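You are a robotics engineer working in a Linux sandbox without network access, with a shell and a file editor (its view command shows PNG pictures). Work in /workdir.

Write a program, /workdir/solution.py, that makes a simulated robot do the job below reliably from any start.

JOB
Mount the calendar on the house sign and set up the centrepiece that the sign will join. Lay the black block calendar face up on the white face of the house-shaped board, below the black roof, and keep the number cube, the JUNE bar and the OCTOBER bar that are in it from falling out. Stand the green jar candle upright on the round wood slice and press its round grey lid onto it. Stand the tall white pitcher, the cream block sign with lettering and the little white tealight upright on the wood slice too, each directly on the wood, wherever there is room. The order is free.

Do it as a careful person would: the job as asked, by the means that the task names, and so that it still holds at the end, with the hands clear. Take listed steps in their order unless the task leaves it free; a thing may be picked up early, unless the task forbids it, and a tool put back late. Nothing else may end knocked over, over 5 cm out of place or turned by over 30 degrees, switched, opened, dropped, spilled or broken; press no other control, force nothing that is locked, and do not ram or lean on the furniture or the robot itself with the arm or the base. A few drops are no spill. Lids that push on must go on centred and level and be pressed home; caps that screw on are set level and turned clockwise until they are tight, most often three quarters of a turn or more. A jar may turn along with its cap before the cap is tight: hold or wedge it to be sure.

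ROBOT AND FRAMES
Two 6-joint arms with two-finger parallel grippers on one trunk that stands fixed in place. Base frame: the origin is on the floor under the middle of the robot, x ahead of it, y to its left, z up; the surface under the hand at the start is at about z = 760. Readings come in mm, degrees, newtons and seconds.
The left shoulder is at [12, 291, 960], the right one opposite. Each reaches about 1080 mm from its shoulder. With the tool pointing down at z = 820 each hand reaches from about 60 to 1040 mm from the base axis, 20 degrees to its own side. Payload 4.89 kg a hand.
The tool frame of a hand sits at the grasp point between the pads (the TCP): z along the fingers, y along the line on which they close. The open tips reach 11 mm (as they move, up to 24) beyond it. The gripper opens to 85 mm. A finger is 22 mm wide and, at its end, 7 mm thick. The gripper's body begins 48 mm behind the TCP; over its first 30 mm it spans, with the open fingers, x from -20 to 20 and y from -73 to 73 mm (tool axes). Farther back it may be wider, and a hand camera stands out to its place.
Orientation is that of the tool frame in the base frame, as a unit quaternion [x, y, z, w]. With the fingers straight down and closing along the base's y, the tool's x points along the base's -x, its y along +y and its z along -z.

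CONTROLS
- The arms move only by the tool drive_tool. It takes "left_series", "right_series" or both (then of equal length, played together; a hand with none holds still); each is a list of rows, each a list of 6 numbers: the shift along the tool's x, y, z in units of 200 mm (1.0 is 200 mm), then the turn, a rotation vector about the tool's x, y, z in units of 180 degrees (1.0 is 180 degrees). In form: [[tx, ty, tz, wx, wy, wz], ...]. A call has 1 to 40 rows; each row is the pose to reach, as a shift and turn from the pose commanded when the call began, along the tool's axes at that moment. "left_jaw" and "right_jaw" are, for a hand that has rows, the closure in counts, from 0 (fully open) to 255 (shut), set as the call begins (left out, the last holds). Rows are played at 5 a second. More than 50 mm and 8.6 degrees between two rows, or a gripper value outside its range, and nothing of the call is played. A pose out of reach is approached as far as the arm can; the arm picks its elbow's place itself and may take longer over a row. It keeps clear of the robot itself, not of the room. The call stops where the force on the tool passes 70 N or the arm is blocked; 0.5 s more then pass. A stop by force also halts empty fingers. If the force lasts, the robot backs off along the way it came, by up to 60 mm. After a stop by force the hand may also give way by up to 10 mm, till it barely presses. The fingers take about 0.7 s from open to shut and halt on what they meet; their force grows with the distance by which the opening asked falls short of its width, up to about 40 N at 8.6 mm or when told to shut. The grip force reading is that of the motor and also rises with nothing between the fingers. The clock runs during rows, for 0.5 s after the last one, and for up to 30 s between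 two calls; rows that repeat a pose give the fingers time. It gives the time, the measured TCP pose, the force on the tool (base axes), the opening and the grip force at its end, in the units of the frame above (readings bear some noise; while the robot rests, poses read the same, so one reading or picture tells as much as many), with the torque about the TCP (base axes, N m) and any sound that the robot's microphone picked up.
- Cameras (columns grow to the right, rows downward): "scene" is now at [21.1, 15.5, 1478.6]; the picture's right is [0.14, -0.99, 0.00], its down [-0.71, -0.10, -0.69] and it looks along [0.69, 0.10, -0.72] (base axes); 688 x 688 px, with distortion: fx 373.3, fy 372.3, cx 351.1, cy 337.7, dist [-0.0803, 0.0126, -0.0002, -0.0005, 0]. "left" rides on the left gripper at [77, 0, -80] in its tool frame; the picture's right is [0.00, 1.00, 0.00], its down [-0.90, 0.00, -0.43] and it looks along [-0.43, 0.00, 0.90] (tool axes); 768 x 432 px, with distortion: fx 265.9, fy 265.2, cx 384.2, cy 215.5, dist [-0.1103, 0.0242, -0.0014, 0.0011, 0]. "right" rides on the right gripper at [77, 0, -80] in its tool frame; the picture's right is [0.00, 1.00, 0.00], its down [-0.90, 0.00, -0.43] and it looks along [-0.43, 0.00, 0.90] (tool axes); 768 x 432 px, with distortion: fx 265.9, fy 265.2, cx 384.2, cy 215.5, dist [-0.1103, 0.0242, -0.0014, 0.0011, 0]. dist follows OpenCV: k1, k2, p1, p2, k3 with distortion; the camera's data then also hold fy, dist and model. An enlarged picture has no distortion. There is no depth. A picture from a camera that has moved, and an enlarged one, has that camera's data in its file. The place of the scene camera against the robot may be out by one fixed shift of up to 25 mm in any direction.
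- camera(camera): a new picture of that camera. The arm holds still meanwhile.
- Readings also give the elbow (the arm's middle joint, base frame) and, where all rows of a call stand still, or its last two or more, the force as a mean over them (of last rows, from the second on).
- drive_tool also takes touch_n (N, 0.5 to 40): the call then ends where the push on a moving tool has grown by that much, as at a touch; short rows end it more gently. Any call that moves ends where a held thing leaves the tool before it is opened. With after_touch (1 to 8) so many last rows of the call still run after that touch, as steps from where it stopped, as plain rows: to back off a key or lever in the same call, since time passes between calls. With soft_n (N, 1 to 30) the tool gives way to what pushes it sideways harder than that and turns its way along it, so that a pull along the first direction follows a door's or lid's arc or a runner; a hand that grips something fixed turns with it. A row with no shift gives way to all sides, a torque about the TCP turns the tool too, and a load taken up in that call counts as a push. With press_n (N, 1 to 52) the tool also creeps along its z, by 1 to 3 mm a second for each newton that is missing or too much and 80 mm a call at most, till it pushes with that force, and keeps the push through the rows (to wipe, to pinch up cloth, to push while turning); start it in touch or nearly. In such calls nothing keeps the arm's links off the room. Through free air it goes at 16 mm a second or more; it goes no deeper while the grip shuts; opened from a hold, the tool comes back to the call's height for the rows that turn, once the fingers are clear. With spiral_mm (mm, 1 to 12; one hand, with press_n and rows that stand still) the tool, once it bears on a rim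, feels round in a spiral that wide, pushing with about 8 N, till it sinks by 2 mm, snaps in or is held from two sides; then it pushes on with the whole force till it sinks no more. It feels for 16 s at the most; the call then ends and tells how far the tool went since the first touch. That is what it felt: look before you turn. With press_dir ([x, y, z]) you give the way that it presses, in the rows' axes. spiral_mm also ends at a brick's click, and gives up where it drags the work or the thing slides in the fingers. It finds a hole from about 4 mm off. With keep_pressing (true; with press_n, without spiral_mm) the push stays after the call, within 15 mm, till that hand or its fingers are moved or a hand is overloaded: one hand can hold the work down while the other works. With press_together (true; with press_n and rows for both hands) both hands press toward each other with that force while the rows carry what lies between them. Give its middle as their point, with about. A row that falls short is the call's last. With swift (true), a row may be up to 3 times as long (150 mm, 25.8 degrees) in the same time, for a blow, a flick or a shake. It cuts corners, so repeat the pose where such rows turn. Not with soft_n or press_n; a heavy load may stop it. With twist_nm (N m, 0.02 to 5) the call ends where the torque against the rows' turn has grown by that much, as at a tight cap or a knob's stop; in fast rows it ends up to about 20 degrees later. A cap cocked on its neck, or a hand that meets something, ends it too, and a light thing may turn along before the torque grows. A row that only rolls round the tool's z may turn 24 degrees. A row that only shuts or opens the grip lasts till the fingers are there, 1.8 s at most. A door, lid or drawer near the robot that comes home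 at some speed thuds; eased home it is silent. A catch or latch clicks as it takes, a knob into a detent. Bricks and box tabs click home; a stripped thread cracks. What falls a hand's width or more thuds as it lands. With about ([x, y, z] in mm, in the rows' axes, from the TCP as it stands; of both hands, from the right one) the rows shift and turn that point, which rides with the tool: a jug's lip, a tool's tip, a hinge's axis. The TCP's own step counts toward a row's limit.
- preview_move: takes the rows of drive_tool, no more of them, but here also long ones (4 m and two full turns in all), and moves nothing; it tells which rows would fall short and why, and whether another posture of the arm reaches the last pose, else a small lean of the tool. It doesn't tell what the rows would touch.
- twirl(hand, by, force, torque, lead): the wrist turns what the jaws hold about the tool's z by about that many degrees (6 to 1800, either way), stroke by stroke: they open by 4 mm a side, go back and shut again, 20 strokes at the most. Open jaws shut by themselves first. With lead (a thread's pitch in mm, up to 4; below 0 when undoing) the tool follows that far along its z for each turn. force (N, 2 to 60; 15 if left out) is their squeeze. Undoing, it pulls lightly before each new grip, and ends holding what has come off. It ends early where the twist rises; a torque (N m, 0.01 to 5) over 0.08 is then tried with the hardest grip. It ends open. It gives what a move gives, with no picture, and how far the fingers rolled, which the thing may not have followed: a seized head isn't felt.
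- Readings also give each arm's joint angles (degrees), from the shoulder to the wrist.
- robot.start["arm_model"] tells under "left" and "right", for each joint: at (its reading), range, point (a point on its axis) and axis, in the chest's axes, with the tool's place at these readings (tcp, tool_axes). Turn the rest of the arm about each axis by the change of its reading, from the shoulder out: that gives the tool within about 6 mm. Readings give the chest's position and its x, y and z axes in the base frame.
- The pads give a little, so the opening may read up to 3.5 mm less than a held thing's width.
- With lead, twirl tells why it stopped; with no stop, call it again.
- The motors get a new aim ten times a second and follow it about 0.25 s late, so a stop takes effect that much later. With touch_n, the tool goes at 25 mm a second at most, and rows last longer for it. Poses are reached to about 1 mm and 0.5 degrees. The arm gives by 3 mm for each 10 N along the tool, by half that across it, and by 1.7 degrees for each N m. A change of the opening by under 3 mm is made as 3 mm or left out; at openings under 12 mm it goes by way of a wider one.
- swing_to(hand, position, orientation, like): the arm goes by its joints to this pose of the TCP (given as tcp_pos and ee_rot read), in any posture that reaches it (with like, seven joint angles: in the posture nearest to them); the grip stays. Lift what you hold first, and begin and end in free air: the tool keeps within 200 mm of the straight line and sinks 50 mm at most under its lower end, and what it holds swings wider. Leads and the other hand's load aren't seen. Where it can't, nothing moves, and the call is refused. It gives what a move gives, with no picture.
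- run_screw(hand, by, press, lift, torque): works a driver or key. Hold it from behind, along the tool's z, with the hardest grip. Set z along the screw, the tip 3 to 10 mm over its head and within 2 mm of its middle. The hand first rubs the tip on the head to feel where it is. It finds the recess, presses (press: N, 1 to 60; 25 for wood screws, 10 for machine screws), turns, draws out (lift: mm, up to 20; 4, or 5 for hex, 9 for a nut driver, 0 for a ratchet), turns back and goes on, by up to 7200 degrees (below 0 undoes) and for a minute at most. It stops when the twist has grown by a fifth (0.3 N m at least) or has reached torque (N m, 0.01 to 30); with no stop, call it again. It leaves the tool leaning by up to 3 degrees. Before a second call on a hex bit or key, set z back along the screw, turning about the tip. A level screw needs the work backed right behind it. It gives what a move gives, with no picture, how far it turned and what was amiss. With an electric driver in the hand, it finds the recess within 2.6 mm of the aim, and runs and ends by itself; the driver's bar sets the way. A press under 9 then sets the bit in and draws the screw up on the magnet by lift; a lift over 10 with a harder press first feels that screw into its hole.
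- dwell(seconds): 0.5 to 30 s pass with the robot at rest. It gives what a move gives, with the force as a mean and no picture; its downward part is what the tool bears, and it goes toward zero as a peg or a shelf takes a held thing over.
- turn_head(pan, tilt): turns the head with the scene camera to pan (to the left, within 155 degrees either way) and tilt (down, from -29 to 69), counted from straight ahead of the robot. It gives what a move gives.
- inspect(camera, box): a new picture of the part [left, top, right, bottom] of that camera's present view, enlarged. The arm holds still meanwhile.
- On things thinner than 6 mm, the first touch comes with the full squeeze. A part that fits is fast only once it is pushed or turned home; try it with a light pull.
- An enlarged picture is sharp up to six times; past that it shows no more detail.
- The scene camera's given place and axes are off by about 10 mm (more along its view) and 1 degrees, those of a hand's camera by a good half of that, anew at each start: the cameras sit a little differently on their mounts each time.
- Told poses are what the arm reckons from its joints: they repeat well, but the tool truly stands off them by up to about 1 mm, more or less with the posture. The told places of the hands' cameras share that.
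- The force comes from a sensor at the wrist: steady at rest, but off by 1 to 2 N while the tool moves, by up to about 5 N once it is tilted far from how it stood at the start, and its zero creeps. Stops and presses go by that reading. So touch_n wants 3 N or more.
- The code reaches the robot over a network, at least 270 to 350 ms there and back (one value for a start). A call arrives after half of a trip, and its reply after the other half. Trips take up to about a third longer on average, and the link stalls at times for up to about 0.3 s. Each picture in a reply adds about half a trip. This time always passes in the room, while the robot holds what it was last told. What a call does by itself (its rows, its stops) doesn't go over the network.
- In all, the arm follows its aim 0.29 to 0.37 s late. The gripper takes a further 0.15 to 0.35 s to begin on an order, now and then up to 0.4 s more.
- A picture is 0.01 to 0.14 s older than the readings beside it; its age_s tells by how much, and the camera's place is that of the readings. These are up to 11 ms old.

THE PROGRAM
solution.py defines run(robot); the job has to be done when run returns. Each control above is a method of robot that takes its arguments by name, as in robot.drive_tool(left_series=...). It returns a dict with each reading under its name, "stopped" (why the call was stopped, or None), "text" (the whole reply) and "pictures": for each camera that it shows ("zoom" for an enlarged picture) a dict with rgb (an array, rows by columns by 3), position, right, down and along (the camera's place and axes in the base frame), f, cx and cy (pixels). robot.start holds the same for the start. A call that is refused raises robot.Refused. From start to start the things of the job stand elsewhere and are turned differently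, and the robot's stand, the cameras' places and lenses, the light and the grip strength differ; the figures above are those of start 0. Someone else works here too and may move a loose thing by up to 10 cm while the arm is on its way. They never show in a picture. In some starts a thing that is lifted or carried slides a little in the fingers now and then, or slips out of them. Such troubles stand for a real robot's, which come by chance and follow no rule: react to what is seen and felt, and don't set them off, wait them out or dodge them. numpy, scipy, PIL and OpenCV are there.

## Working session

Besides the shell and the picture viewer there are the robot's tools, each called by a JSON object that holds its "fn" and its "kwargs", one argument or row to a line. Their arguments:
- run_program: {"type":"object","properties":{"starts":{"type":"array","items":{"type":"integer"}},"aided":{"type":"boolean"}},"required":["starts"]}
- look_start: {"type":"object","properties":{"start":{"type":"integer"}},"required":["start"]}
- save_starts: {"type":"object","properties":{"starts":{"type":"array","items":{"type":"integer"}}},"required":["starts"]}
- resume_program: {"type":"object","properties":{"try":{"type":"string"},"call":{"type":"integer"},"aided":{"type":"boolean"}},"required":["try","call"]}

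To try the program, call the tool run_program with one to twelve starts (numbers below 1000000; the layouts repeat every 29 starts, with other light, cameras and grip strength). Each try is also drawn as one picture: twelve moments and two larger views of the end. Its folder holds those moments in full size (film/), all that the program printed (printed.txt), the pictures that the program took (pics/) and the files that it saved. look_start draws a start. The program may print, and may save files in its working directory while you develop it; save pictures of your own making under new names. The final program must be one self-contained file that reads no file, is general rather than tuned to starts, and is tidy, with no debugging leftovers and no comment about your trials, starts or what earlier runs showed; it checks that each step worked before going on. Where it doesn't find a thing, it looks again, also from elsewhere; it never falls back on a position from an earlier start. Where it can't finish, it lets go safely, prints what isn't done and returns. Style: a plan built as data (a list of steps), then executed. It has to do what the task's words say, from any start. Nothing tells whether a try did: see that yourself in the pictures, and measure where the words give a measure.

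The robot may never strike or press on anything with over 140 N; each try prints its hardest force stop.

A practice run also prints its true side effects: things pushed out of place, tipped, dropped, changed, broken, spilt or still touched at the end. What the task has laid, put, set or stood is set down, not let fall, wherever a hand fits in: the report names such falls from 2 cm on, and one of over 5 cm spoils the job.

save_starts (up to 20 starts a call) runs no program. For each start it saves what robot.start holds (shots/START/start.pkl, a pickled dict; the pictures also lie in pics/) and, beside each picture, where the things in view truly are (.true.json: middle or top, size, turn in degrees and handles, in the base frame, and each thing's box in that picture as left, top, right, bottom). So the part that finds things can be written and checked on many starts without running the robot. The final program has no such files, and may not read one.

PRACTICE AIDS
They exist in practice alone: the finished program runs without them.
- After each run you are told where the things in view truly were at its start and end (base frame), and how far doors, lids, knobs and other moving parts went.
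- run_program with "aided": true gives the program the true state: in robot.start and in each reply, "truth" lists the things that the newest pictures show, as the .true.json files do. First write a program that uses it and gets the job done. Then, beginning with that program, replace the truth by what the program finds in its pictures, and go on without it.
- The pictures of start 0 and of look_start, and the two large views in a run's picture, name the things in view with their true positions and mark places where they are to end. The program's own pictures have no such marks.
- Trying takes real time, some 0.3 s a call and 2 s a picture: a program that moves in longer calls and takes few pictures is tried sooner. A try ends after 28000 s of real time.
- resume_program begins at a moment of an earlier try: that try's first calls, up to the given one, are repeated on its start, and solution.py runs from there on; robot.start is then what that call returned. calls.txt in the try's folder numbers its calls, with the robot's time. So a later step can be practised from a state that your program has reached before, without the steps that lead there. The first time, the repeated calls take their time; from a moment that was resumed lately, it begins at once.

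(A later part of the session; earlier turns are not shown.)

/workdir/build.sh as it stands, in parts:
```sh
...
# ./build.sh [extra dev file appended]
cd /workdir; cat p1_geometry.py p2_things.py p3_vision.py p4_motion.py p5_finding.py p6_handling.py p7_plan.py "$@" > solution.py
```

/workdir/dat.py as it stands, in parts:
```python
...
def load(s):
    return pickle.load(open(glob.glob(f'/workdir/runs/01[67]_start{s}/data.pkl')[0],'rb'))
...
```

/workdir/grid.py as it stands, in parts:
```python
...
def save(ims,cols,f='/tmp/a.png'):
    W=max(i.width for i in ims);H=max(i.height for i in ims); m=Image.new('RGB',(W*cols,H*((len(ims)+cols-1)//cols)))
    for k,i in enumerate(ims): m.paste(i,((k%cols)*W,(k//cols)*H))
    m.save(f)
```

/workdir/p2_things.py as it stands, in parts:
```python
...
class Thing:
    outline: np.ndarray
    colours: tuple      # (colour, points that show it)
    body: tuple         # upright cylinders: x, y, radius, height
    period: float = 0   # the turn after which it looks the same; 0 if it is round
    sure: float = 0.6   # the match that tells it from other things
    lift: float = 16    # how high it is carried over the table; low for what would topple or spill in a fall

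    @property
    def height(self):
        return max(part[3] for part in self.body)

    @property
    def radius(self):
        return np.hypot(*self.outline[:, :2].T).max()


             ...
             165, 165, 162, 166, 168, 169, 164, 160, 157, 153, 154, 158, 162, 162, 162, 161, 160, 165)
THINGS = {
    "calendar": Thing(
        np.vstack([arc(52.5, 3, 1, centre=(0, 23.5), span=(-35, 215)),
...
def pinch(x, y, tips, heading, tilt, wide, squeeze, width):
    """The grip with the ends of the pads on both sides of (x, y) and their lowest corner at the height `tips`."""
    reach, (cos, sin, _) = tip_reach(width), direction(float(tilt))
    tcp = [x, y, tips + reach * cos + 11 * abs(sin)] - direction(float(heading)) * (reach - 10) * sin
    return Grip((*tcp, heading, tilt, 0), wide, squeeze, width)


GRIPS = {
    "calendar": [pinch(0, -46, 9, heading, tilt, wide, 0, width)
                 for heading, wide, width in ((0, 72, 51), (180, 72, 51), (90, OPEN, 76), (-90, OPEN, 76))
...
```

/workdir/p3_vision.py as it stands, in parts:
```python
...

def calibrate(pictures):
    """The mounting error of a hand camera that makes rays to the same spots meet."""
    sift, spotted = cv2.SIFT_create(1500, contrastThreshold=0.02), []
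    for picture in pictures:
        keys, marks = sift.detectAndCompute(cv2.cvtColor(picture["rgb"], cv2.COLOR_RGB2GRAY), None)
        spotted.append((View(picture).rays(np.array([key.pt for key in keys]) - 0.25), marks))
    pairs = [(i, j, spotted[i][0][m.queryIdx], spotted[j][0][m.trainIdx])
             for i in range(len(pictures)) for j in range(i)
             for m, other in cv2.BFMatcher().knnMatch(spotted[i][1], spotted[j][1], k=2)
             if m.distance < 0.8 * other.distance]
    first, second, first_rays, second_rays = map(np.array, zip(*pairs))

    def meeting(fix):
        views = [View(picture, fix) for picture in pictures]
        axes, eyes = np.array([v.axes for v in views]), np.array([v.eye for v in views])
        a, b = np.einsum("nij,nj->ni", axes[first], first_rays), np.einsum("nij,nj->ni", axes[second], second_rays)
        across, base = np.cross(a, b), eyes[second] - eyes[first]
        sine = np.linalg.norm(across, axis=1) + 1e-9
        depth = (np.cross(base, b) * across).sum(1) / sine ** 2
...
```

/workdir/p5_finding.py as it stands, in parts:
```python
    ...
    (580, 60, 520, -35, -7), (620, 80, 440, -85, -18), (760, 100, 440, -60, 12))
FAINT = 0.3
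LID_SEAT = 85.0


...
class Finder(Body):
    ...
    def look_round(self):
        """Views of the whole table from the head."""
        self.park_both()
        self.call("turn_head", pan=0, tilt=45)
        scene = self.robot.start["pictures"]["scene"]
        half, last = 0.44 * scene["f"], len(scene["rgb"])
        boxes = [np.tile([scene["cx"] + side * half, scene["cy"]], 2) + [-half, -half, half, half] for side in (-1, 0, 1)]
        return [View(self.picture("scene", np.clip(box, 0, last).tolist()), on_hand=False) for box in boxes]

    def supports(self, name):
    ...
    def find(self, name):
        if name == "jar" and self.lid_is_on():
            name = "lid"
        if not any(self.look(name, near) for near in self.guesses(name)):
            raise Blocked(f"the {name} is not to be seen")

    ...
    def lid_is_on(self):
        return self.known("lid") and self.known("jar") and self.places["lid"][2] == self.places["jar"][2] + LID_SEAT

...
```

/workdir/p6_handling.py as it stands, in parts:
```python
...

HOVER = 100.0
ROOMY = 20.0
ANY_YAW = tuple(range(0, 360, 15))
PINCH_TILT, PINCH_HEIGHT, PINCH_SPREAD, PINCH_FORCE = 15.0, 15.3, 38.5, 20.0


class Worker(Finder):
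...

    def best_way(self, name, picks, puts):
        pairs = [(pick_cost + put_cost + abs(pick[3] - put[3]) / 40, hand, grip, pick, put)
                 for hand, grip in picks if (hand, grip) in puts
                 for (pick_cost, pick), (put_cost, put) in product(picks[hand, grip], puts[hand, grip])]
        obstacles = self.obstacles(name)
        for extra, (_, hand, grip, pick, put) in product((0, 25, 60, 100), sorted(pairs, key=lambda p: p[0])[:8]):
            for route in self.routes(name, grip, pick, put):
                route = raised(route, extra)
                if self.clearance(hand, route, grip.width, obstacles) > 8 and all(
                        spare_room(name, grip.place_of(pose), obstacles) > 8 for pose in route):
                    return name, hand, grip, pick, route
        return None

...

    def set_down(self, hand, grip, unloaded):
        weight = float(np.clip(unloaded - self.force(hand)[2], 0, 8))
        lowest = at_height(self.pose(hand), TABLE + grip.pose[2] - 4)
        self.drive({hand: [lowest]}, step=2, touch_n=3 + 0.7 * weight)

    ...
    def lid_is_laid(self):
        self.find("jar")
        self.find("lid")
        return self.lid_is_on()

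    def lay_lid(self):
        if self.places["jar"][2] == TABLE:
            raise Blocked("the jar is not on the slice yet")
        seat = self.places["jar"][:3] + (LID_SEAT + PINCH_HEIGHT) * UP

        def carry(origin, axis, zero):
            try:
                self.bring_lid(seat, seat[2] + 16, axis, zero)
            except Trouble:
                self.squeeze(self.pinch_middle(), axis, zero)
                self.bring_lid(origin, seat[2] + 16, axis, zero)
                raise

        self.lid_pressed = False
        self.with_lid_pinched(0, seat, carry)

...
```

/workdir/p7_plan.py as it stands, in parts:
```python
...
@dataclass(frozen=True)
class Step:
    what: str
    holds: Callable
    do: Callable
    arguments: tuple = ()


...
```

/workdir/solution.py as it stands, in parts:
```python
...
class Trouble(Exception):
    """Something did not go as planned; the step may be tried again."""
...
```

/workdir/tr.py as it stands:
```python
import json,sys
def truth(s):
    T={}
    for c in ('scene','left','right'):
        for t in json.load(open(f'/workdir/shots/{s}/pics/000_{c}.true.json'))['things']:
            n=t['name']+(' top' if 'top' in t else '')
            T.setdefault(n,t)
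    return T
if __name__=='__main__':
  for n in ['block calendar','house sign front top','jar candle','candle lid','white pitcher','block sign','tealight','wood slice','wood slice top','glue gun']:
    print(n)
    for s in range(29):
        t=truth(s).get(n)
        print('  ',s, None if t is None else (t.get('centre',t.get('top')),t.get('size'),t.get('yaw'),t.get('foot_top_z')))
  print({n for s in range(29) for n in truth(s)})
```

```bash
cd /workdir && python - <<'E'
def sub(f,a,b,n=1):
    s=open(f).read(); assert s.count(a)==n,(f,a,s.count(a))
    open(f,'w').write(s.replace(a,b))
s=open('p2_things.py').read().replace('pinch(','straddle('); open('p2_things.py','w').write(s)
sub('p2_things.py','''    "sign": [straddle(0, 0, tips, heading, tilt, 46, 0, 25) for tips, heading, tilt in product((35, 53), (0, 180), (0, 15))],''',
'''    "sign": [straddle(0, 0, tips, heading, tilt, 46, 0, 25)
             for tips, heading, tilt in product((35, 53), (0, 180), (0, 15))],''')
sub('p2_things.py','''THINGS = {
''','''THINGS = {  # each in its own frame, with the origin at its foot
''')
sub('p2_things.py','''    outline: np.ndarray
''','''    """What a thing looks like and the room that it takes."""
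    outline: np.ndarray
''')
sub('p2_things.py','''GRIPS = {
''','''GRIPS = {  # the jar and the pitcher are wider than the gripper opens, so they are taken by the wall
''')
sub('p3_vision.py','''    first, second, first_rays''','''    if len(pairs) < 100:
        raise Trouble("the pictures show too few spots")
    first, second, first_rays''')
sub('p3_vision.py','''def calibrate(pictures):
    """The mounting error of a hand camera that makes rays to the same spots meet."""
    sift, spotted = cv2.SIFT_create(1500, contrastThreshold=0.02), []
    for picture in pictures:
        keys, marks = sift.detectAndCompute(cv2.cvtColor(picture["rgb"], cv2.COLOR_RGB2GRAY), None)
''','''def calibrate(pictures):
    """The mounting error of a hand camera that makes rays to the same spots meet."""
    sift, spotted = cv2.SIFT_create(1500, contrastThreshold=0.02), []
    for picture in pictures:
        keys, marks = sift.detectAndCompute(cv2.cvtColor(picture["rgb"], cv2.COLOR_RGB2GRAY), None)
        if len(keys) < 2:
            raise Trouble("a picture shows nothing")
''')
sub('p6_handling.py','''        self.find("jar")
        self.find("lid")
        return self.lid_is_on()
''','''        self.find("lid")
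        if not self.lid_is_on():
            self.find("jar")
        return self.lid_is_on()
''')
sub('p6_handling.py','''HOVER = 100.0
ROOMY = 20.0
''','''HOVER = 100.0  # how far from a thing the hand starts its approach
ROOMY = 20.0   # a clearance beyond which more is no better
''')
sub('p6_handling.py','''PINCH_TILT, PINCH_HEIGHT, PINCH_SPREAD, PINCH_FORCE = 15.0, 15.3, 38.5, 20.0
''','''PINCH_TILT, PINCH_FORCE = 15.0, 20.0
PINCH_HEIGHT, PINCH_SPREAD = 15.3, 38.5  # each TCP from the lid's foot and from its axis, with the tips on its edge
''')
sub('p5_finding.py','''FAINT = 0.3
LID_SEAT = 85.0
''','''FAINT = 0.3      # the least match that is worth a closer look
LID_SEAT = 85.0  # the height of the lid's foot over the jar's when it lies on it
''')
sub('p6_handling.py','''    def best_way(self, name, picks, puts):
''','''    def best_way(self, name, picks, puts):
        """The cheapest hand, grip and free route between these stances, as arguments for `transfer`."""
''')
sub('p6_handling.py','''    def set_down(self, hand, grip, unloaded):
''','''    def set_down(self, hand, grip, unloaded):
        """Lowers the thing until what is under it takes its weight."""
''')
sub('p6_handling.py','''    def lay_lid(self):
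''','''    def lay_lid(self):
        """Lays the lid on the jar, or back where it was if it finds no rest there."""
''')
sub('p7_plan.py','''class Step:
''','''class Step:
    """`holds` checks the step and `do` carries it out; both take the worker and the arguments."""
''')
sub('p5_finding.py','''        boxes = [np.tile([scene["cx"] + side * half, scene["cy"]], 2) + [-half, -half, half, half] for side in (-1, 0, 1)]
''','''        boxes = [np.tile([scene["cx"] + side * half, scene["cy"]], 2) + [-half, -half, half, half]
                 for side in (-1, 0, 1)]
''')
E
./build.sh && awk 'length>120{print FILENAME": "FNR": "length}' solution.py; wc -l solution.py; python plan_sim.py | grep -c '!!!'; python plan_sim.py | grep -o 'axis [0-9]*' | sort | uniq -c; grep -nE "open\(|pickle|import |print\(" solution.py; cp solution.py final_a.py
```

```text
1160 solution.py
0
     29 axis 90
6:from collections import Counter
7:from dataclasses import dataclass
8:from functools import cached_property
9:from itertools import product
10:from typing import Callable
12:import cv2
13:import numpy as np
14:from scipy.optimize import least_squares
15:from scipy.spatial.transform import Rotation
1125:            print(f"{step.what}: {trouble}")
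1159:        print(f"draw the hands back: {trouble}")
1160:    print("Not done: " + "; ".join(step.what for step in undone) if undone else "All done.")
```

{"fn": "run_program", "kwargs": {
  "starts": [400,401,402,403,404,405,406,407,408,409,410,411]
}}

```text
start 400: the program ran to its end; ended at 594 s after 240 calls; force stops 0; side effects: none; picture: runs/033_start400/film.png
truly, at the start (base frame, mm): block calendar middle [984.0, 142.0, 777.0], turned -9.0 degrees; house sign front top [965.0, -37.0, 765.0], turned -102.0 degrees; jar candle middle [650.0, -190.0, 804.0], turned -90.0 degrees; wood slice top [620.0, 70.0, 785.0], turned -90.0 degrees; white pitcher middle [608.0, 549.0, 890.0], turned 104.0 degrees; block sign middle [668.0, -287.0, 797.0], turned -167.0 degrees; tealight middle [838.0, -92.0, 768.0], turned 108.0 degrees; wood slice middle [623.0, 70.0, 772.0], turned -90.0 degrees; candle lid middle [510.0, -190.0, 767.0], turned -90.0 degrees; wood offcut middle [769.0, 191.0, 764.0], turned -105.0 degrees; wood offcut middle [795.0, 243.0, 764.0], turned -50.0 degrees
truly, at the end (base frame, mm): block calendar middle [965.0, -36.0, 782.0], turned -102.0 degrees; house sign front top [965.0, -37.0, 765.0], turned -102.0 degrees; jar candle middle [642.0, -2.0, 829.0], turned -94.0 degrees; wood slice top [620.0, 70.0, 785.0], turned -90.0 degrees; white pitcher middle [623.0, 147.0, 915.0], turned 60.0 degrees; block sign middle [528.0, 76.0, 822.0], turned 90.0 degrees; tealight middle [723.0, 59.0, 793.0], turned 109.0 degrees
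truly, parts that move: loaded glue stick slides from 0 (shut) to 126 (open) mm: 0 at the start, 0 to 0 on the way, 0 at the end; glue gun trigger turns from 0 (shut) to 17 (open) degrees: -0 at the start, -0 to -0 on the way, -0 at the end; feed carriage slides from 0 (shut) to 5 (open) mm: -0 at the start, -0 to -0 on the way, -0 at the end
All done.

start 401: the program ran to its end; ended at 556 s after 225 calls; force stops 0; side effects: none; picture: runs/033_start401/film.png
truly, at the start (base frame, mm): block calendar middle [925.0, 71.0, 777.0], turned -95.0 degrees; house sign front top [965.0, -87.0, 765.0], turned -102.0 degrees; jar candle middle [656.0, -243.0, 804.0], turned -73.0 degrees; wood slice top [620.0, 20.0, 785.0], turned -90.0 degrees; white pitcher middle [525.0, 396.0, 890.0], turned 91.0 degrees; block sign middle [603.0, -426.0, 797.0], turned -133.0 degrees; tealight middle [830.0, -56.0, 768.0], turned 84.0 degrees; glue gun cord middle [785.0, -559.0, 768.0]; glue gun trigger middle [865.0, -378.0, 776.0], turned to -0.0 degrees (shut 0.0, open 17.0); candle lid middle [510.0, -240.0, 767.0], turned -90.0 degrees; glue gun middle [863.0, -389.0, 776.0], turned -67.0 degrees; wood slice middle [623.0, 20.0, 772.0], turned -90.0 degrees; loaded glue stick middle [884.0, -262.0, 776.0], slid to 0.0 (shut 0.0, open 126.0); wood offcut middle [769.0, 141.0, 764.0], turned -105.0 degrees
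truly, at the end (base frame, mm): block calendar middle [968.0, -89.0, 782.0], turned -103.0 degrees; house sign front top [965.0, -87.0, 765.0], turned -102.0 degrees; jar candle middle [642.0, -55.0, 829.0], turned -72.0 degrees; wood slice top [620.0, 20.0, 785.0], turned -90.0 degrees; white pitcher middle [624.0, 96.0, 915.0], turned 63.0 degrees; block sign middle [533.0, 28.0, 822.0], turned -90.0 degrees; tealight middle [723.0, 8.0, 793.0], turned 84.0 degrees
truly, parts that move: glue gun trigger turns from 0 (shut) to 17 (open) degrees: -0 at the start, -0 to -0 on the way, -0 at the end; loaded glue stick slides from 0 (shut) to 126 (open) mm: 0 at the start, 0 to 0 on the way, 0 at the end; feed carriage slides from 0 (shut) to 5 (open) mm: -0 at the start, -0 to -0 on the way, -0 at the end; outlet switch turns from -9 (shut) to 9 (open) degrees: 9 at the start, 9 to 9 on the way, 9 at the end
All done.

start 402: the program ran to its end; ended at 592 s after 233 calls; force stops 0; side effects: none; picture: runs/033_start402/film.png
truly, at the start (base frame, mm): block calendar middle [936.0, 98.0, 777.0], turned -2.0 degrees; house sign front top [965.0, -87.0, 765.0], turned -102.0 degrees; jar candle middle [579.0, -461.0, 804.0], turned 112.0 degrees; wood slice top [620.0, 20.0, 785.0], turned -90.0 degrees; white pitcher middle [500.0, 468.0, 890.0], turned -91.0 degrees; block sign middle [684.0, -294.0, 797.0], turned 117.0 degrees; tealight middle [834.0, -161.0, 768.0], turned -71.0 degrees; wood slice middle [623.0, 20.0, 772.0], turned -90.0 degrees; candle lid middle [510.0, -240.0, 767.0], turned -90.0 degrees; wood offcut middle [769.0, 141.0, 764.0], turned -105.0 degrees; wood offcut middle [795.0, 193.0, 764.0], turned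 -50.0 degrees
truly, at the end (base frame, mm): block calendar middle [965.0, -87.0, 782.0], turned -102.0 degrees; house sign front top [965.0, -87.0, 765.0], turned -102.0 degrees; jar candle middle [643.0, -55.0, 829.0], turned 142.0 degrees; wood slice top [620.0, 20.0, 785.0], turned -90.0 degrees; white pitcher middle [663.0, 96.0, 915.0], turned -91.0 degrees; block sign middle [533.0, 30.0, 822.0], turned 90.0 degrees; tealight middle [723.0, 11.0, 793.0], turned -70.0 degrees
truly, parts that move: loaded glue stick slides from 0 (shut) to 126 (open) mm: 0 at the start, 0 to 0 on the way, 0 at the end; glue gun trigger turns from 0 (shut) to 17 (open) degrees: -0 at the start, -0 to -0 on the way, -0 at the end; feed carriage slides from 0 (shut) to 5 (open) mm: -0 at the start, -0 to -0 on the way, -0 at the end; outlet switch turns from -9 (shut) to 9 (open) degrees: 9 at the start, 9 to 9 on the way, 9 at the end
All done.

start 403: the program ran to its end; ended at 558 s after 223 calls; force stops 0; side effects: none; picture: runs/033_start403/film.png
truly, at the start (base frame, mm): block calendar middle [959.0, 82.0, 777.0], turned -93.0 degrees; house sign front top [965.0, -87.0, 765.0], turned -102.0 degrees; jar candle middle [632.0, -283.0, 804.0], turned 179.0 degrees; wood slice top [620.0, 20.0, 785.0], turned -90.0 degrees; white pitcher middle [534.0, 434.0, 890.0], turned 179.0 degrees; block sign middle [490.0, -439.0, 797.0], turned 94.0 degrees; tealight middle [737.0, -200.0, 768.0], turned -162.0 degrees; wood slice middle [623.0, 20.0, 772.0], turned -90.0 degrees; wood offcut middle [769.0, 141.0, 764.0], turned -105.0 degrees; wood offcut middle [795.0, 193.0, 764.0], turned -50.0 degrees; candle lid middle [510.0, -240.0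, 767.0], turned -90.0 degrees; blank plaque middle [785.0, 330.0, 766.0], turned -86.0 degrees; low digit cube middle [907.0, 103.0, 777.0], turned -93.0 degrees
truly, at the end (base frame, mm): block calendar middle [967.0, -88.0, 782.0], turned -103.0 degrees; house sign front top [965.0, -87.0, 765.0], turned -102.0 degrees; jar candle middle [645.0, -54.0, 829.0], turned 179.0 degrees; wood slice top [620.0, 20.0, 785.0], turned -90.0 degrees; white pitcher middle [662.0, 89.0, 915.0], turned -108.0 degrees; block sign middle [532.0, 30.0, 822.0], turned 90.0 degrees; tealight middle [722.0, 9.0, 793.0], turned 153.0 degrees
truly, parts that move: loaded glue stick slides from 0 (shut) to 126 (open) mm: 0 at the start, 0 to 0 on the way, 0 at the end; glue gun trigger turns from 0 (shut) to 17 (open) degrees: -0 at the start, -0 to -0 on the way, -0 at the end; feed carriage slides from 0 (shut) to 5 (open) mm: -0 at the start, -0 to -0 on the way, -0 at the end; outlet switch turns from -9 (shut) to 9 (open) degrees: 9 at the start, 9 to 9 on the way, 9 at the end
All done.

start 404: the program ran to its end; ended at 564 s after 231 calls; force stops 0; side effects: none; picture: runs/033_start404/film.png
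truly, at the start (base frame, mm): block calendar middle [913.0, 184.0, 777.0], turned 179.0 degrees; house sign front top [915.0, -37.0, 765.0], turned -102.0 degrees; jar candle middle [600.0, -190.0, 804.0], turned -90.0 degrees; wood slice top [570.0, 70.0, 785.0], turned -90.0 degrees; white pitcher middle [548.0, 458.0, 890.0], turned 164.0 degrees; block sign middle [502.0, -459.0, 797.0], turned -45.0 degrees; tealight middle [736.0, -157.0, 768.0], turned 118.0 degrees; candle lid middle [460.0, -190.0, 767.0], turned -90.0 degrees; wood slice middle [573.0, 70.0, 772.0], turned -90.0 degrees; wood offcut middle [719.0, 191.0, 764.0], turned -105.0 degrees; wood offcut middle [745.0, 243.0, 764.0], turned -50.0 degrees; blank plaque middle [735.0, 380.0, 766.0], turned -86.0 degrees
truly, at the end (base frame, mm): block calendar middle [920.0, -39.0, 782.0], turned -102.0 degrees; house sign front top [915.0, -37.0, 765.0], turned -102.0 degrees; jar candle middle [593.0, -5.0, 829.0], turned -88.0 degrees; wood slice top [570.0, 70.0, 785.0], turned -90.0 degrees; white pitcher middle [579.0, 154.0, 915.0], turned 60.0 degrees; block sign middle [482.0, 80.0, 822.0], turned -90.0 degrees; tealight middle [672.0, 59.0, 793.0], turned 118.0 degrees
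truly, parts that move: loaded glue stick slides from 0 (shut) to 126 (open) mm: 0 at the start, 0 to 0 on the way, 0 at the end; glue gun trigger turns from 0 (shut) to 17 (open) degrees: -0 at the start, -0 to -0 on the way, -0 at the end; feed carriage slides from 0 (shut) to 5 (open) mm: -0 at the start, -0 to -0 on the way, -0 at the end; outlet switch turns from -9 (shut) to 9 (open) degrees: 9 at the start, 9 to 9 on the way, 9 at the end
All done.

start 405: the program ran to its end; ended at 546 s after 228 calls; force stops 0; side effects: none; picture: runs/033_start405/film.png
truly, at the start (base frame, mm): block calendar middle [941.0, 71.0, 777.0], turned -90.0 degrees; house sign front top [965.0, -87.0, 765.0], turned -102.0 degrees; jar candle middle [667.0, -224.0, 804.0], turned -178.0 degrees; wood slice top [620.0, 20.0, 785.0], turned -90.0 degrees; white pitcher middle [566.0, 503.0, 890.0], turned -13.0 degrees; block sign middle [586.0, -473.0, 797.0], turned -92.0 degrees; tealight middle [826.0, -111.0, 768.0], turned 167.0 degrees; wood slice middle [623.0, 20.0, 772.0], turned -90.0 degrees; wood offcut middle [769.0, 142.0, 764.0], turned -105.0 degrees; wood offcut middle [795.0, 193.0, 764.0], turned -50.0 degrees; blank plaque middle [785.0, 330.0, 766.0], turned -86.0 degrees; candle lid middle [510.0, -240.0, 767.0], turned -90.0 degrees; low digit cube middle [888.0, 90.0, 777.0], turned -90.0 degrees; month bar middle [908.0, 73.0, 777.0], turned -92.0 degrees; month bar middle [909.0, 73.0, 768.0], turned -90.0 degrees; glue gun cord middle [785.0, -559.0, 768.0]
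truly, at the end (base frame, mm): block calendar middle [968.0, -89.0, 782.0], turned -103.0 degrees; house sign front top [965.0, -87.0, 765.0], turned -102.0 degrees; jar candle middle [642.0, -55.0, 829.0], turned -179.0 degrees; wood slice top [620.0, 20.0, 785.0], turned -90.0 degrees; white pitcher middle [657.0, 109.0, 915.0], turned -46.0 degrees; block sign middle [532.0, 29.0, 822.0], turned -90.0 degrees; tealight middle [723.0, 10.0, 793.0], turned 166.0 degrees
truly, parts that move: glue gun trigger turns from 0 (shut) to 17 (open) degrees: -0 at the start, -0 to -0 on the way, -0 at the end; loaded glue stick slides from 0 (shut) to 126 (open) mm: 0 at the start, 0 to 0 on the way, 0 at the end; feed carriage slides from 0 (shut) to 5 (open) mm: -0 at the start, -0 to -0 on the way, -0 at the end; outlet switch turns from -9 (shut) to 9 (open) degrees: 9 at the start, 9 to 9 on the way, 9 at the end
All done.

start 406: the program ran to its end; ended at 655 s after 271 calls; force stops 0; side effects: none; picture: runs/033_start406/film.png
truly, at the start (base frame, mm): block calendar middle [954.0, 70.0, 777.0], turned -145.0 degrees; house sign front top [965.0, -137.0, 765.0], turned -102.0 degrees; jar candle middle [650.0, -290.0, 804.0], turned -90.0 degrees; wood slice top [620.0, -30.0, 785.0], turned -90.0 degrees; white pitcher middle [559.0, 436.0, 890.0], turned -20.0 degrees; block sign middle [634.0, -417.0, 797.0], turned 149.0 degrees; tealight middle [739.0, -255.0, 768.0], turned 114.0 degrees; candle lid middle [510.0, -290.0, 767.0], turned -90.0 degrees; glue gun trigger middle [866.0, -428.0, 776.0], turned to -0.0 degrees (shut 0.0, open 17.0); glue gun middle [863.0, -439.0, 776.0], turned -67.0 degrees; glue gun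 cord middle [785.0, -609.0, 768.0]; loaded glue stick middle [884.0, -311.0, 776.0], slid to 0.0 (shut 0.0, open 126.0)
truly, at the end (base frame, mm): block calendar middle [967.0, -138.0, 782.0], turned -103.0 degrees; house sign front top [965.0, -137.0, 765.0], turned -102.0 degrees; jar candle middle [643.0, -105.0, 829.0], turned -90.0 degrees; wood slice top [620.0, -30.0, 785.0], turned -90.0 degrees; white pitcher middle [654.0, 58.0, 915.0], turned -45.0 degrees; block sign middle [532.0, -21.0, 822.0], turned 90.0 degrees; tealight middle [722.0, -41.0, 793.0], turned 113.0 degrees
truly, parts that move: glue gun trigger turns from 0 (shut) to 17 (open) degrees: -0 at the start, -0 to -0 on the way, -0 at the end; loaded glue stick slides from 0 (shut) to 126 (open) mm: 0 at the start, 0 to 0 on the way, 0 at the end; top third trim cabinet drawer slides from 0 (shut) to 125 (open) mm: 0 at the start, 0 to 0 on the way, 0 at the end; second third trim cabinet drawer slides from 0 (shut) to 125 (open) mm: 0 at the start, 0 to 0 on the way, 0 at the end; top right trim cabinet drawer slides from 0 (shut) to 125 (open) mm: 0 at the start, 0 to 0 on the way, 0 at the end; second right trim cabinet drawer slides from 0 (shut) to 125 (open) mm: 0 at the start, 0 to 0 on the way, 0 at the end; top second trim cabinet drawer slides from 0 (shut) to 125 (open) mm: 0 at the start, 0 to 0 on the way, 0 at the end; second second trim cabinet drawer slides from 0 (shut) to 125 (open) mm: 0 at the start, 0 to 0 on the way, 0 at the end
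All done.

start 407: the program ran to its end; ended at 643 s after 262 calls; force stops 0; side effects: none; picture: runs/033_start407/film.png
truly, at the start (base frame, mm): block calendar middle [998.0, 103.0, 777.0], turned -137.0 degrees; house sign front top [1015.0, -87.0, 765.0], turned -102.0 degrees; jar candle middle [700.0, -240.0, 804.0], turned -90.0 degrees; wood slice top [670.0, 20.0, 785.0], turned -90.0 degrees; white pitcher middle [659.0, 449.0, 890.0], turned 97.0 degrees; block sign middle [655.0, -452.0, 797.0], turned -158.0 degrees; tealight middle [828.0, -191.0, 768.0], turned 118.0 degrees; wood slice middle [673.0, 20.0, 772.0], turned -90.0 degrees; candle lid middle [560.0, -240.0, 767.0], turned -90.0 degrees; wood offcut middle [819.0, 141.0, 764.0], turned -105.0 degrees; wood offcut middle [845.0, 193.0, 764.0], turned -50.0 degrees; blank plaque middle [835.0, 330.0, 766.0], turned -86.0 degrees
truly, at the end (base frame, mm): block calendar middle [1015.0, -88.0, 782.0], turned -103.0 degrees; house sign front top [1015.0, -87.0, 765.0], turned -102.0 degrees; jar candle middle [692.0, -56.0, 829.0], turned -89.0 degrees; wood slice top [670.0, 20.0, 785.0], turned -90.0 degrees; white pitcher middle [672.0, 97.0, 915.0], turned 60.0 degrees; block sign middle [582.0, 28.0, 822.0], turned 90.0 degrees; tealight middle [772.0, 8.0, 793.0], turned 179.0 degrees
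truly, parts that move: loaded glue stick slides from 0 (shut) to 126 (open) mm: 0 at the start, 0 to 0 on the way, 0 at the end; glue gun trigger turns from 0 (shut) to 17 (open) degrees: -0 at the start, -0 to -0 on the way, -0 at the end; feed carriage slides from 0 (shut) to 5 (open) mm: -0 at the start, -0 to -0 on the way, -0 at the end; outlet switch turns from -9 (shut) to 9 (open) degrees: 9 at the start, 9 to 9 on the way, 9 at the end
stand the tealight on the wood slice: the fingers closed to 32 mm, not on the tealight
All done.

start 408: the program ran to its end; ended at 619 s after 247 calls; force stops 0; side effects: none; picture: runs/033_start408/film.png
truly, at the start (base frame, mm): block calendar middle [970.0, 178.0, 777.0], turned -118.0 degrees; house sign front top [965.0, -37.0, 765.0], turned -102.0 degrees; jar candle middle [625.0, -225.0, 804.0], turned 92.0 degrees; wood slice top [620.0, 70.0, 785.0], turned -90.0 degrees; white pitcher middle [635.0, 427.0, 890.0], turned -13.0 degrees; block sign middle [643.0, -545.0, 797.0], turned -33.0 degrees; tealight middle [726.0, -164.0, 768.0], turned -133.0 degrees; wood slice middle [623.0, 70.0, 772.0], turned -90.0 degrees; candle lid middle [510.0, -190.0, 767.0], turned -90.0 degrees; wood offcut middle [769.0, 192.0, 764.0], turned -105.0 degrees
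truly, at the end (base frame, mm): block calendar middle [967.0, -38.0, 782.0], turned -103.0 degrees; house sign front top [965.0, -37.0, 765.0], turned -102.0 degrees; jar candle middle [643.0, -6.0, 829.0], turned 92.0 degrees; wood slice top [620.0, 70.0, 785.0], turned -90.0 degrees; white pitcher middle [652.0, 157.0, 915.0], turned -42.0 degrees; block sign middle [532.0, 77.0, 822.0], turned 90.0 degrees; tealight middle [723.0, 58.0, 793.0], turned -178.0 degrees
truly, parts that move: loaded glue stick slides from 0 (shut) to 126 (open) mm: 0 at the start, 0 to 0 on the way, 0 at the end; glue gun trigger turns from 0 (shut) to 17 (open) degrees: -0 at the start, -0 to -0 on the way, -0 at the end; feed carriage slides from 0 (shut) to 5 (open) mm: -0 at the start, -0 to -0 on the way, -0 at the end; outlet switch turns from -9 (shut) to 9 (open) degrees: 9 at the start, 9 to 9 on the way, 9 at the end
All done.

start 409: the program ran to its end; ended at 624 s after 243 calls; force stops 0; side effects: none; picture: runs/033_start409/film.png
truly, at the start (base frame, mm): block calendar middle [1014.0, 144.0, 777.0], turned -169.0 degrees; house sign front top [965.0, -37.0, 765.0], turned -102.0 degrees; jar candle middle [650.0, -190.0, 804.0], turned -90.0 degrees; wood slice top [620.0, 70.0, 785.0], turned -90.0 degrees; white pitcher middle [609.0, 527.0, 890.0], turned -176.0 degrees; block sign middle [520.0, -485.0, 797.0], turned 17.0 degrees; tealight middle [836.0, -85.0, 768.0], turned -81.0 degrees; candle lid middle [510.0, -190.0, 767.0], turned -90.0 degrees; wood slice middle [623.0, 70.0, 772.0], turned -90.0 degrees; glue gun cord middle [785.0, -509.0, 768.0]; glue gun trigger middle [866.0, -328.0, 776.0], turned to -0.0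 degrees (shut 0.0, open 17.0); glue gun middle [863.0, -339.0, 776.0], turned -67.0 degrees; loaded glue stick middle [884.0, -212.0, 776.0], slid to 0.0 (shut 0.0, open 126.0); wood offcut middle [769.0, 191.0, 764.0], turned -105.0 degrees
truly, at the end (base frame, mm): block calendar middle [969.0, -40.0, 782.0], turned -103.0 degrees; house sign front top [965.0, -37.0, 765.0], turned -102.0 degrees; jar candle middle [643.0, -5.0, 829.0], turned -89.0 degrees; wood slice top [620.0, 70.0, 785.0], turned -90.0 degrees; white pitcher middle [659.0, 133.0, 915.0], turned -106.0 degrees; block sign middle [532.0, 78.0, 822.0], turned -90.0 degrees; tealight middle [721.0, 58.0, 793.0], turned -81.0 degrees
truly, parts that move: glue gun trigger turns from 0 (shut) to 17 (open) degrees: -0 at the start, -0 to -0 on the way, -0 at the end; loaded glue stick slides from 0 (shut) to 126 (open) mm: 0 at the start, 0 to 0 on the way, 0 at the end; feed carriage slides from 0 (shut) to 5 (open) mm: -0 at the start, -0 to -0 on the way, -0 at the end; outlet switch turns from -9 (shut) to 9 (open) degrees: 9 at the start, 9 to 9 on the way, 9 at the end
All done.

start 410: the program ran to its end; ended at 551 s after 227 calls; force stops 0; side effects: none; picture: runs/033_start410/film.png
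truly, at the start (base frame, mm): block calendar middle [945.0, 148.0, 777.0], turned -134.0 degrees; house sign front top [965.0, -37.0, 765.0], turned -102.0 degrees; jar candle middle [665.0, -210.0, 804.0], turned 159.0 degrees; wood slice top [620.0, 70.0, 785.0], turned -90.0 degrees; white pitcher middle [522.0, 372.0, 890.0], turned -88.0 degrees; block sign middle [534.0, -306.0, 797.0], turned -43.0 degrees; tealight middle [828.0, -18.0, 768.0], turned 168.0 degrees; candle lid middle [510.0, -190.0, 767.0], turned -90.0 degrees; wood slice middle [623.0, 70.0, 772.0], turned -90.0 degrees; wood offcut middle [769.0, 191.0, 764.0], turned -105.0 degrees; wood offcut middle [795.0, 243.0, 764.0], turned -50.0 degrees; blank plaque middle [785.0, 380.0, 766.0], turned -86.0 degrees
truly, at the end (base frame, mm): block calendar middle [966.0, -39.0, 782.0], turned -102.0 degrees; house sign front top [965.0, -37.0, 765.0], turned -102.0 degrees; jar candle middle [644.0, -6.0, 829.0], turned 157.0 degrees; wood slice top [620.0, 70.0, 785.0], turned -90.0 degrees; white pitcher middle [661.0, 145.0, 915.0], turned -92.0 degrees; block sign middle [532.0, 78.0, 822.0], turned -90.0 degrees; tealight middle [722.0, 59.0, 793.0], turned 168.0 degrees
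truly, parts that move: loaded glue stick slides from 0 (shut) to 126 (open) mm: 0 at the start, 0 to 0 on the way, 0 at the end; glue gun trigger turns from 0 (shut) to 17 (open) degrees: -0 at the start, -0 to -0 on the way, -0 at the end; feed carriage slides from 0 (shut) to 5 (open) mm: -0 at the start, -0 to -0 on the way, -0 at the end
All done.

start 411: the program ran to its end; ended at 586 s after 238 calls; force stops 0; side effects: none; picture: runs/033_start411/film.png
truly, at the start (base frame, mm): block calendar middle [928.0, 168.0, 777.0], turned -114.0 degrees; house sign front top [915.0, -37.0, 765.0], turned -102.0 degrees; jar candle middle [594.0, -238.0, 804.0], turned 107.0 degrees; wood slice top [570.0, 70.0, 785.0], turned -90.0 degrees; white pitcher middle [540.0, 528.0, 890.0], turned 89.0 degrees; block sign middle [491.0, -383.0, 797.0], turned 23.0 degrees; tealight middle [678.0, -139.0, 768.0], turned 99.0 degrees; candle lid middle [460.0, -190.0, 767.0], turned -90.0 degrees; glue gun trigger middle [816.0, -328.0, 776.0], turned to -0.0 degrees (shut 0.0, open 17.0); glue gun middle [813.0, -339.0, 776.0], turned -67.0 degrees; loaded glue stick middle [834.0, -212.0, 776.0], slid to 0.0 (shut 0.0, open 126.0); wood offcut middle [719.0, 191.0, 764.0], turned -105.0 degrees; wood offcut middle [745.0, 243.0, 764.0], turned -50.0 degrees; glue gun cord middle [735.0, -509.0, 768.0]; wood slice middle [573.0, 70.0, 772.0], turned -90.0 degrees; blank plaque middle [735.0, 380.0, 766.0], turned -86.0 degrees
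truly, at the end (base frame, mm): block calendar middle [918.0, -39.0, 782.0], turned -102.0 degrees; house sign front top [915.0, -37.0, 765.0], turned -102.0 degrees; jar candle middle [594.0, -5.0, 829.0], turned 106.0 degrees; wood slice top [570.0, 70.0, 785.0], turned -90.0 degrees; white pitcher middle [574.0, 145.0, 915.0], turned 60.0 degrees; block sign middle [483.0, 78.0, 822.0], turned 90.0 degrees; tealight middle [671.0, 58.0, 793.0], turned 99.0 degrees
truly, parts that move: glue gun trigger turns from 0 (shut) to 17 (open) degrees: -0 at the start, -0 to -0 on the way, -0 at the end; loaded glue stick slides from 0 (shut) to 126 (open) mm: 0 at the start, 0 to 0 on the way, 0 at the end; feed carriage slides from 0 (shut) to 5 (open) mm: -0 at the start, -0 to -0 on the way, -0 at the end; outlet switch turns from -9 (shut) to 9 (open) degrees: 9 at the start, 9 to 9 on the way, 9 at the end
stand the jar candle on the wood slice: the fingers closed to 0 mm, not on the jar
All done.
```

```bash
cd /workdir; ls runs/033_start400 runs/033_start400/pics | head -14; ls runs/033_start400/pics | tail -3; cat runs/033_start400/pics/$(ls runs/033_start400/pics | grep json | tail -1) | head -c 500; echo; grep -c . runs/033_start400/calls.txt; grep -il "snap" runs/033_start400/* 2>/dev/null
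```

```text
runs/033_start400:
calls.txt
film
film.png
pics
printed.txt
solution.py

runs/033_start400/pics:
000_left.json
000_left.png
000_right.json
000_right.png
000_scene.json
278_zoom.png
280_zoom.json
280_zoom.png
{"position": [642.3, 138.3, 1305.2], "right": [0.2431, 0.97, 0.0003], "down": [0.9205, -0.2307, 0.3156], "along": [0.3062, -0.0765, -0.9489], "f": 399.0, "cx": 386.2, "cy": 369.3, "age_s": 0.031}
240
runs/033_start400/solution.py
```

```bash
cd /workdir && cat > ends.py <<'E'
"""ends.py PREFIX: the last close-ups of the calendar and of the jar in each run -> /tmp/m.png"""
import sys,glob,json,numpy as np
from PIL import Image,ImageDraw
STAND={}
from tr import truth
tiles=[]
for d in sorted(glob.glob(f'/workdir/runs/{sys.argv[1]}*')):
    s=int(d.split('start')[-1]); c=np.array(truth(s%29)['wood slice top']['top'],float)
    for target,half in ((c+[348,-109,-10],100),(c+[22,-75,95],115)):
        for f in sorted(glob.glob(d+'/pics/*_zoom.json'))[::-1]:
            j=json.load(open(f)); v=target-j['position']; z=v@j['along']; im=Image.open(f[:-4]+'png')
            x,y=j['cx']+j['f']*(v@j['right'])/z, j['cy']+j['f']*(v@j['down'])/z
            if 0<z<340 and abs(x-im.width/2)<45 and abs(y-im.height/2)<45:
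                r=half*j['f']/z; t=im.crop((x-r,y-r,x+r,y+r)).resize((240,240),Image.LANCZOS); ImageDraw.Draw(t).text((3,3),str(s),fill=(255,0,0)); tiles.append(t); break
        else: tiles.append(Image.new('RGB',(240,240)))
m=Image.new('RGB',(240*6,240*((len(tiles)+5)//6)))
for n,t in enumerate(tiles): m.paste(t,(240*(n%6),240*(n//6)))
m.save('/tmp/m.png')
E
python ends.py 033
```

```text
(no output)
```

View /tmp/m.png

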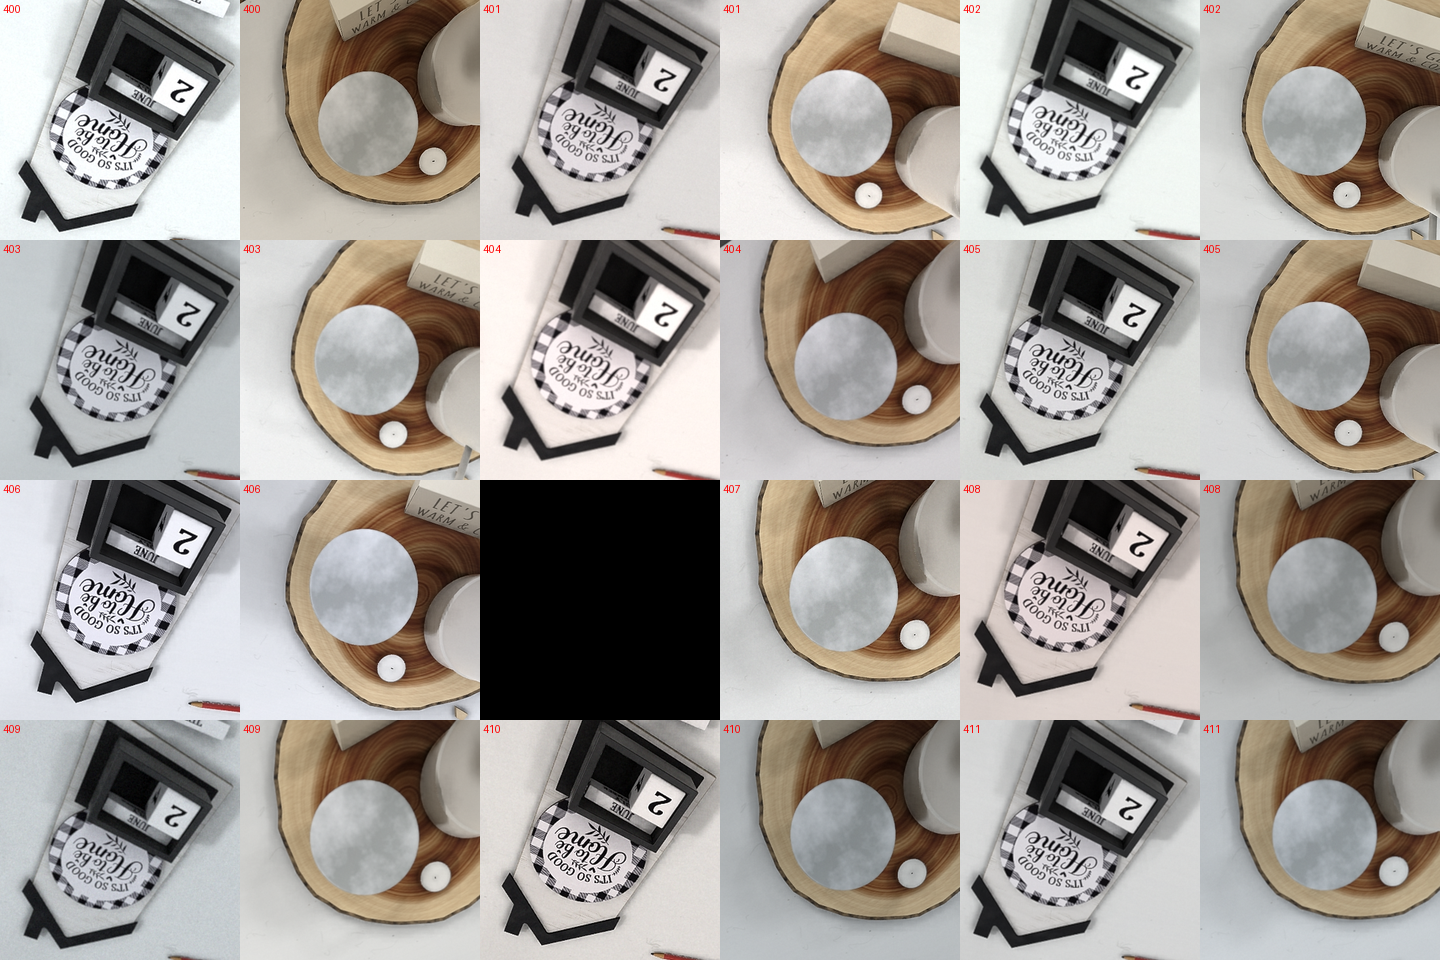

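```bash
cd /workdir && sed -i 's/0<z<340/0<z<(460 if half==100 else 340)/' ends.py && python ends.py 033_start407 && cp /tmp/m.png /tmp/m407.png && cmp solution.py final_a.py
```

```text
(no output)
```

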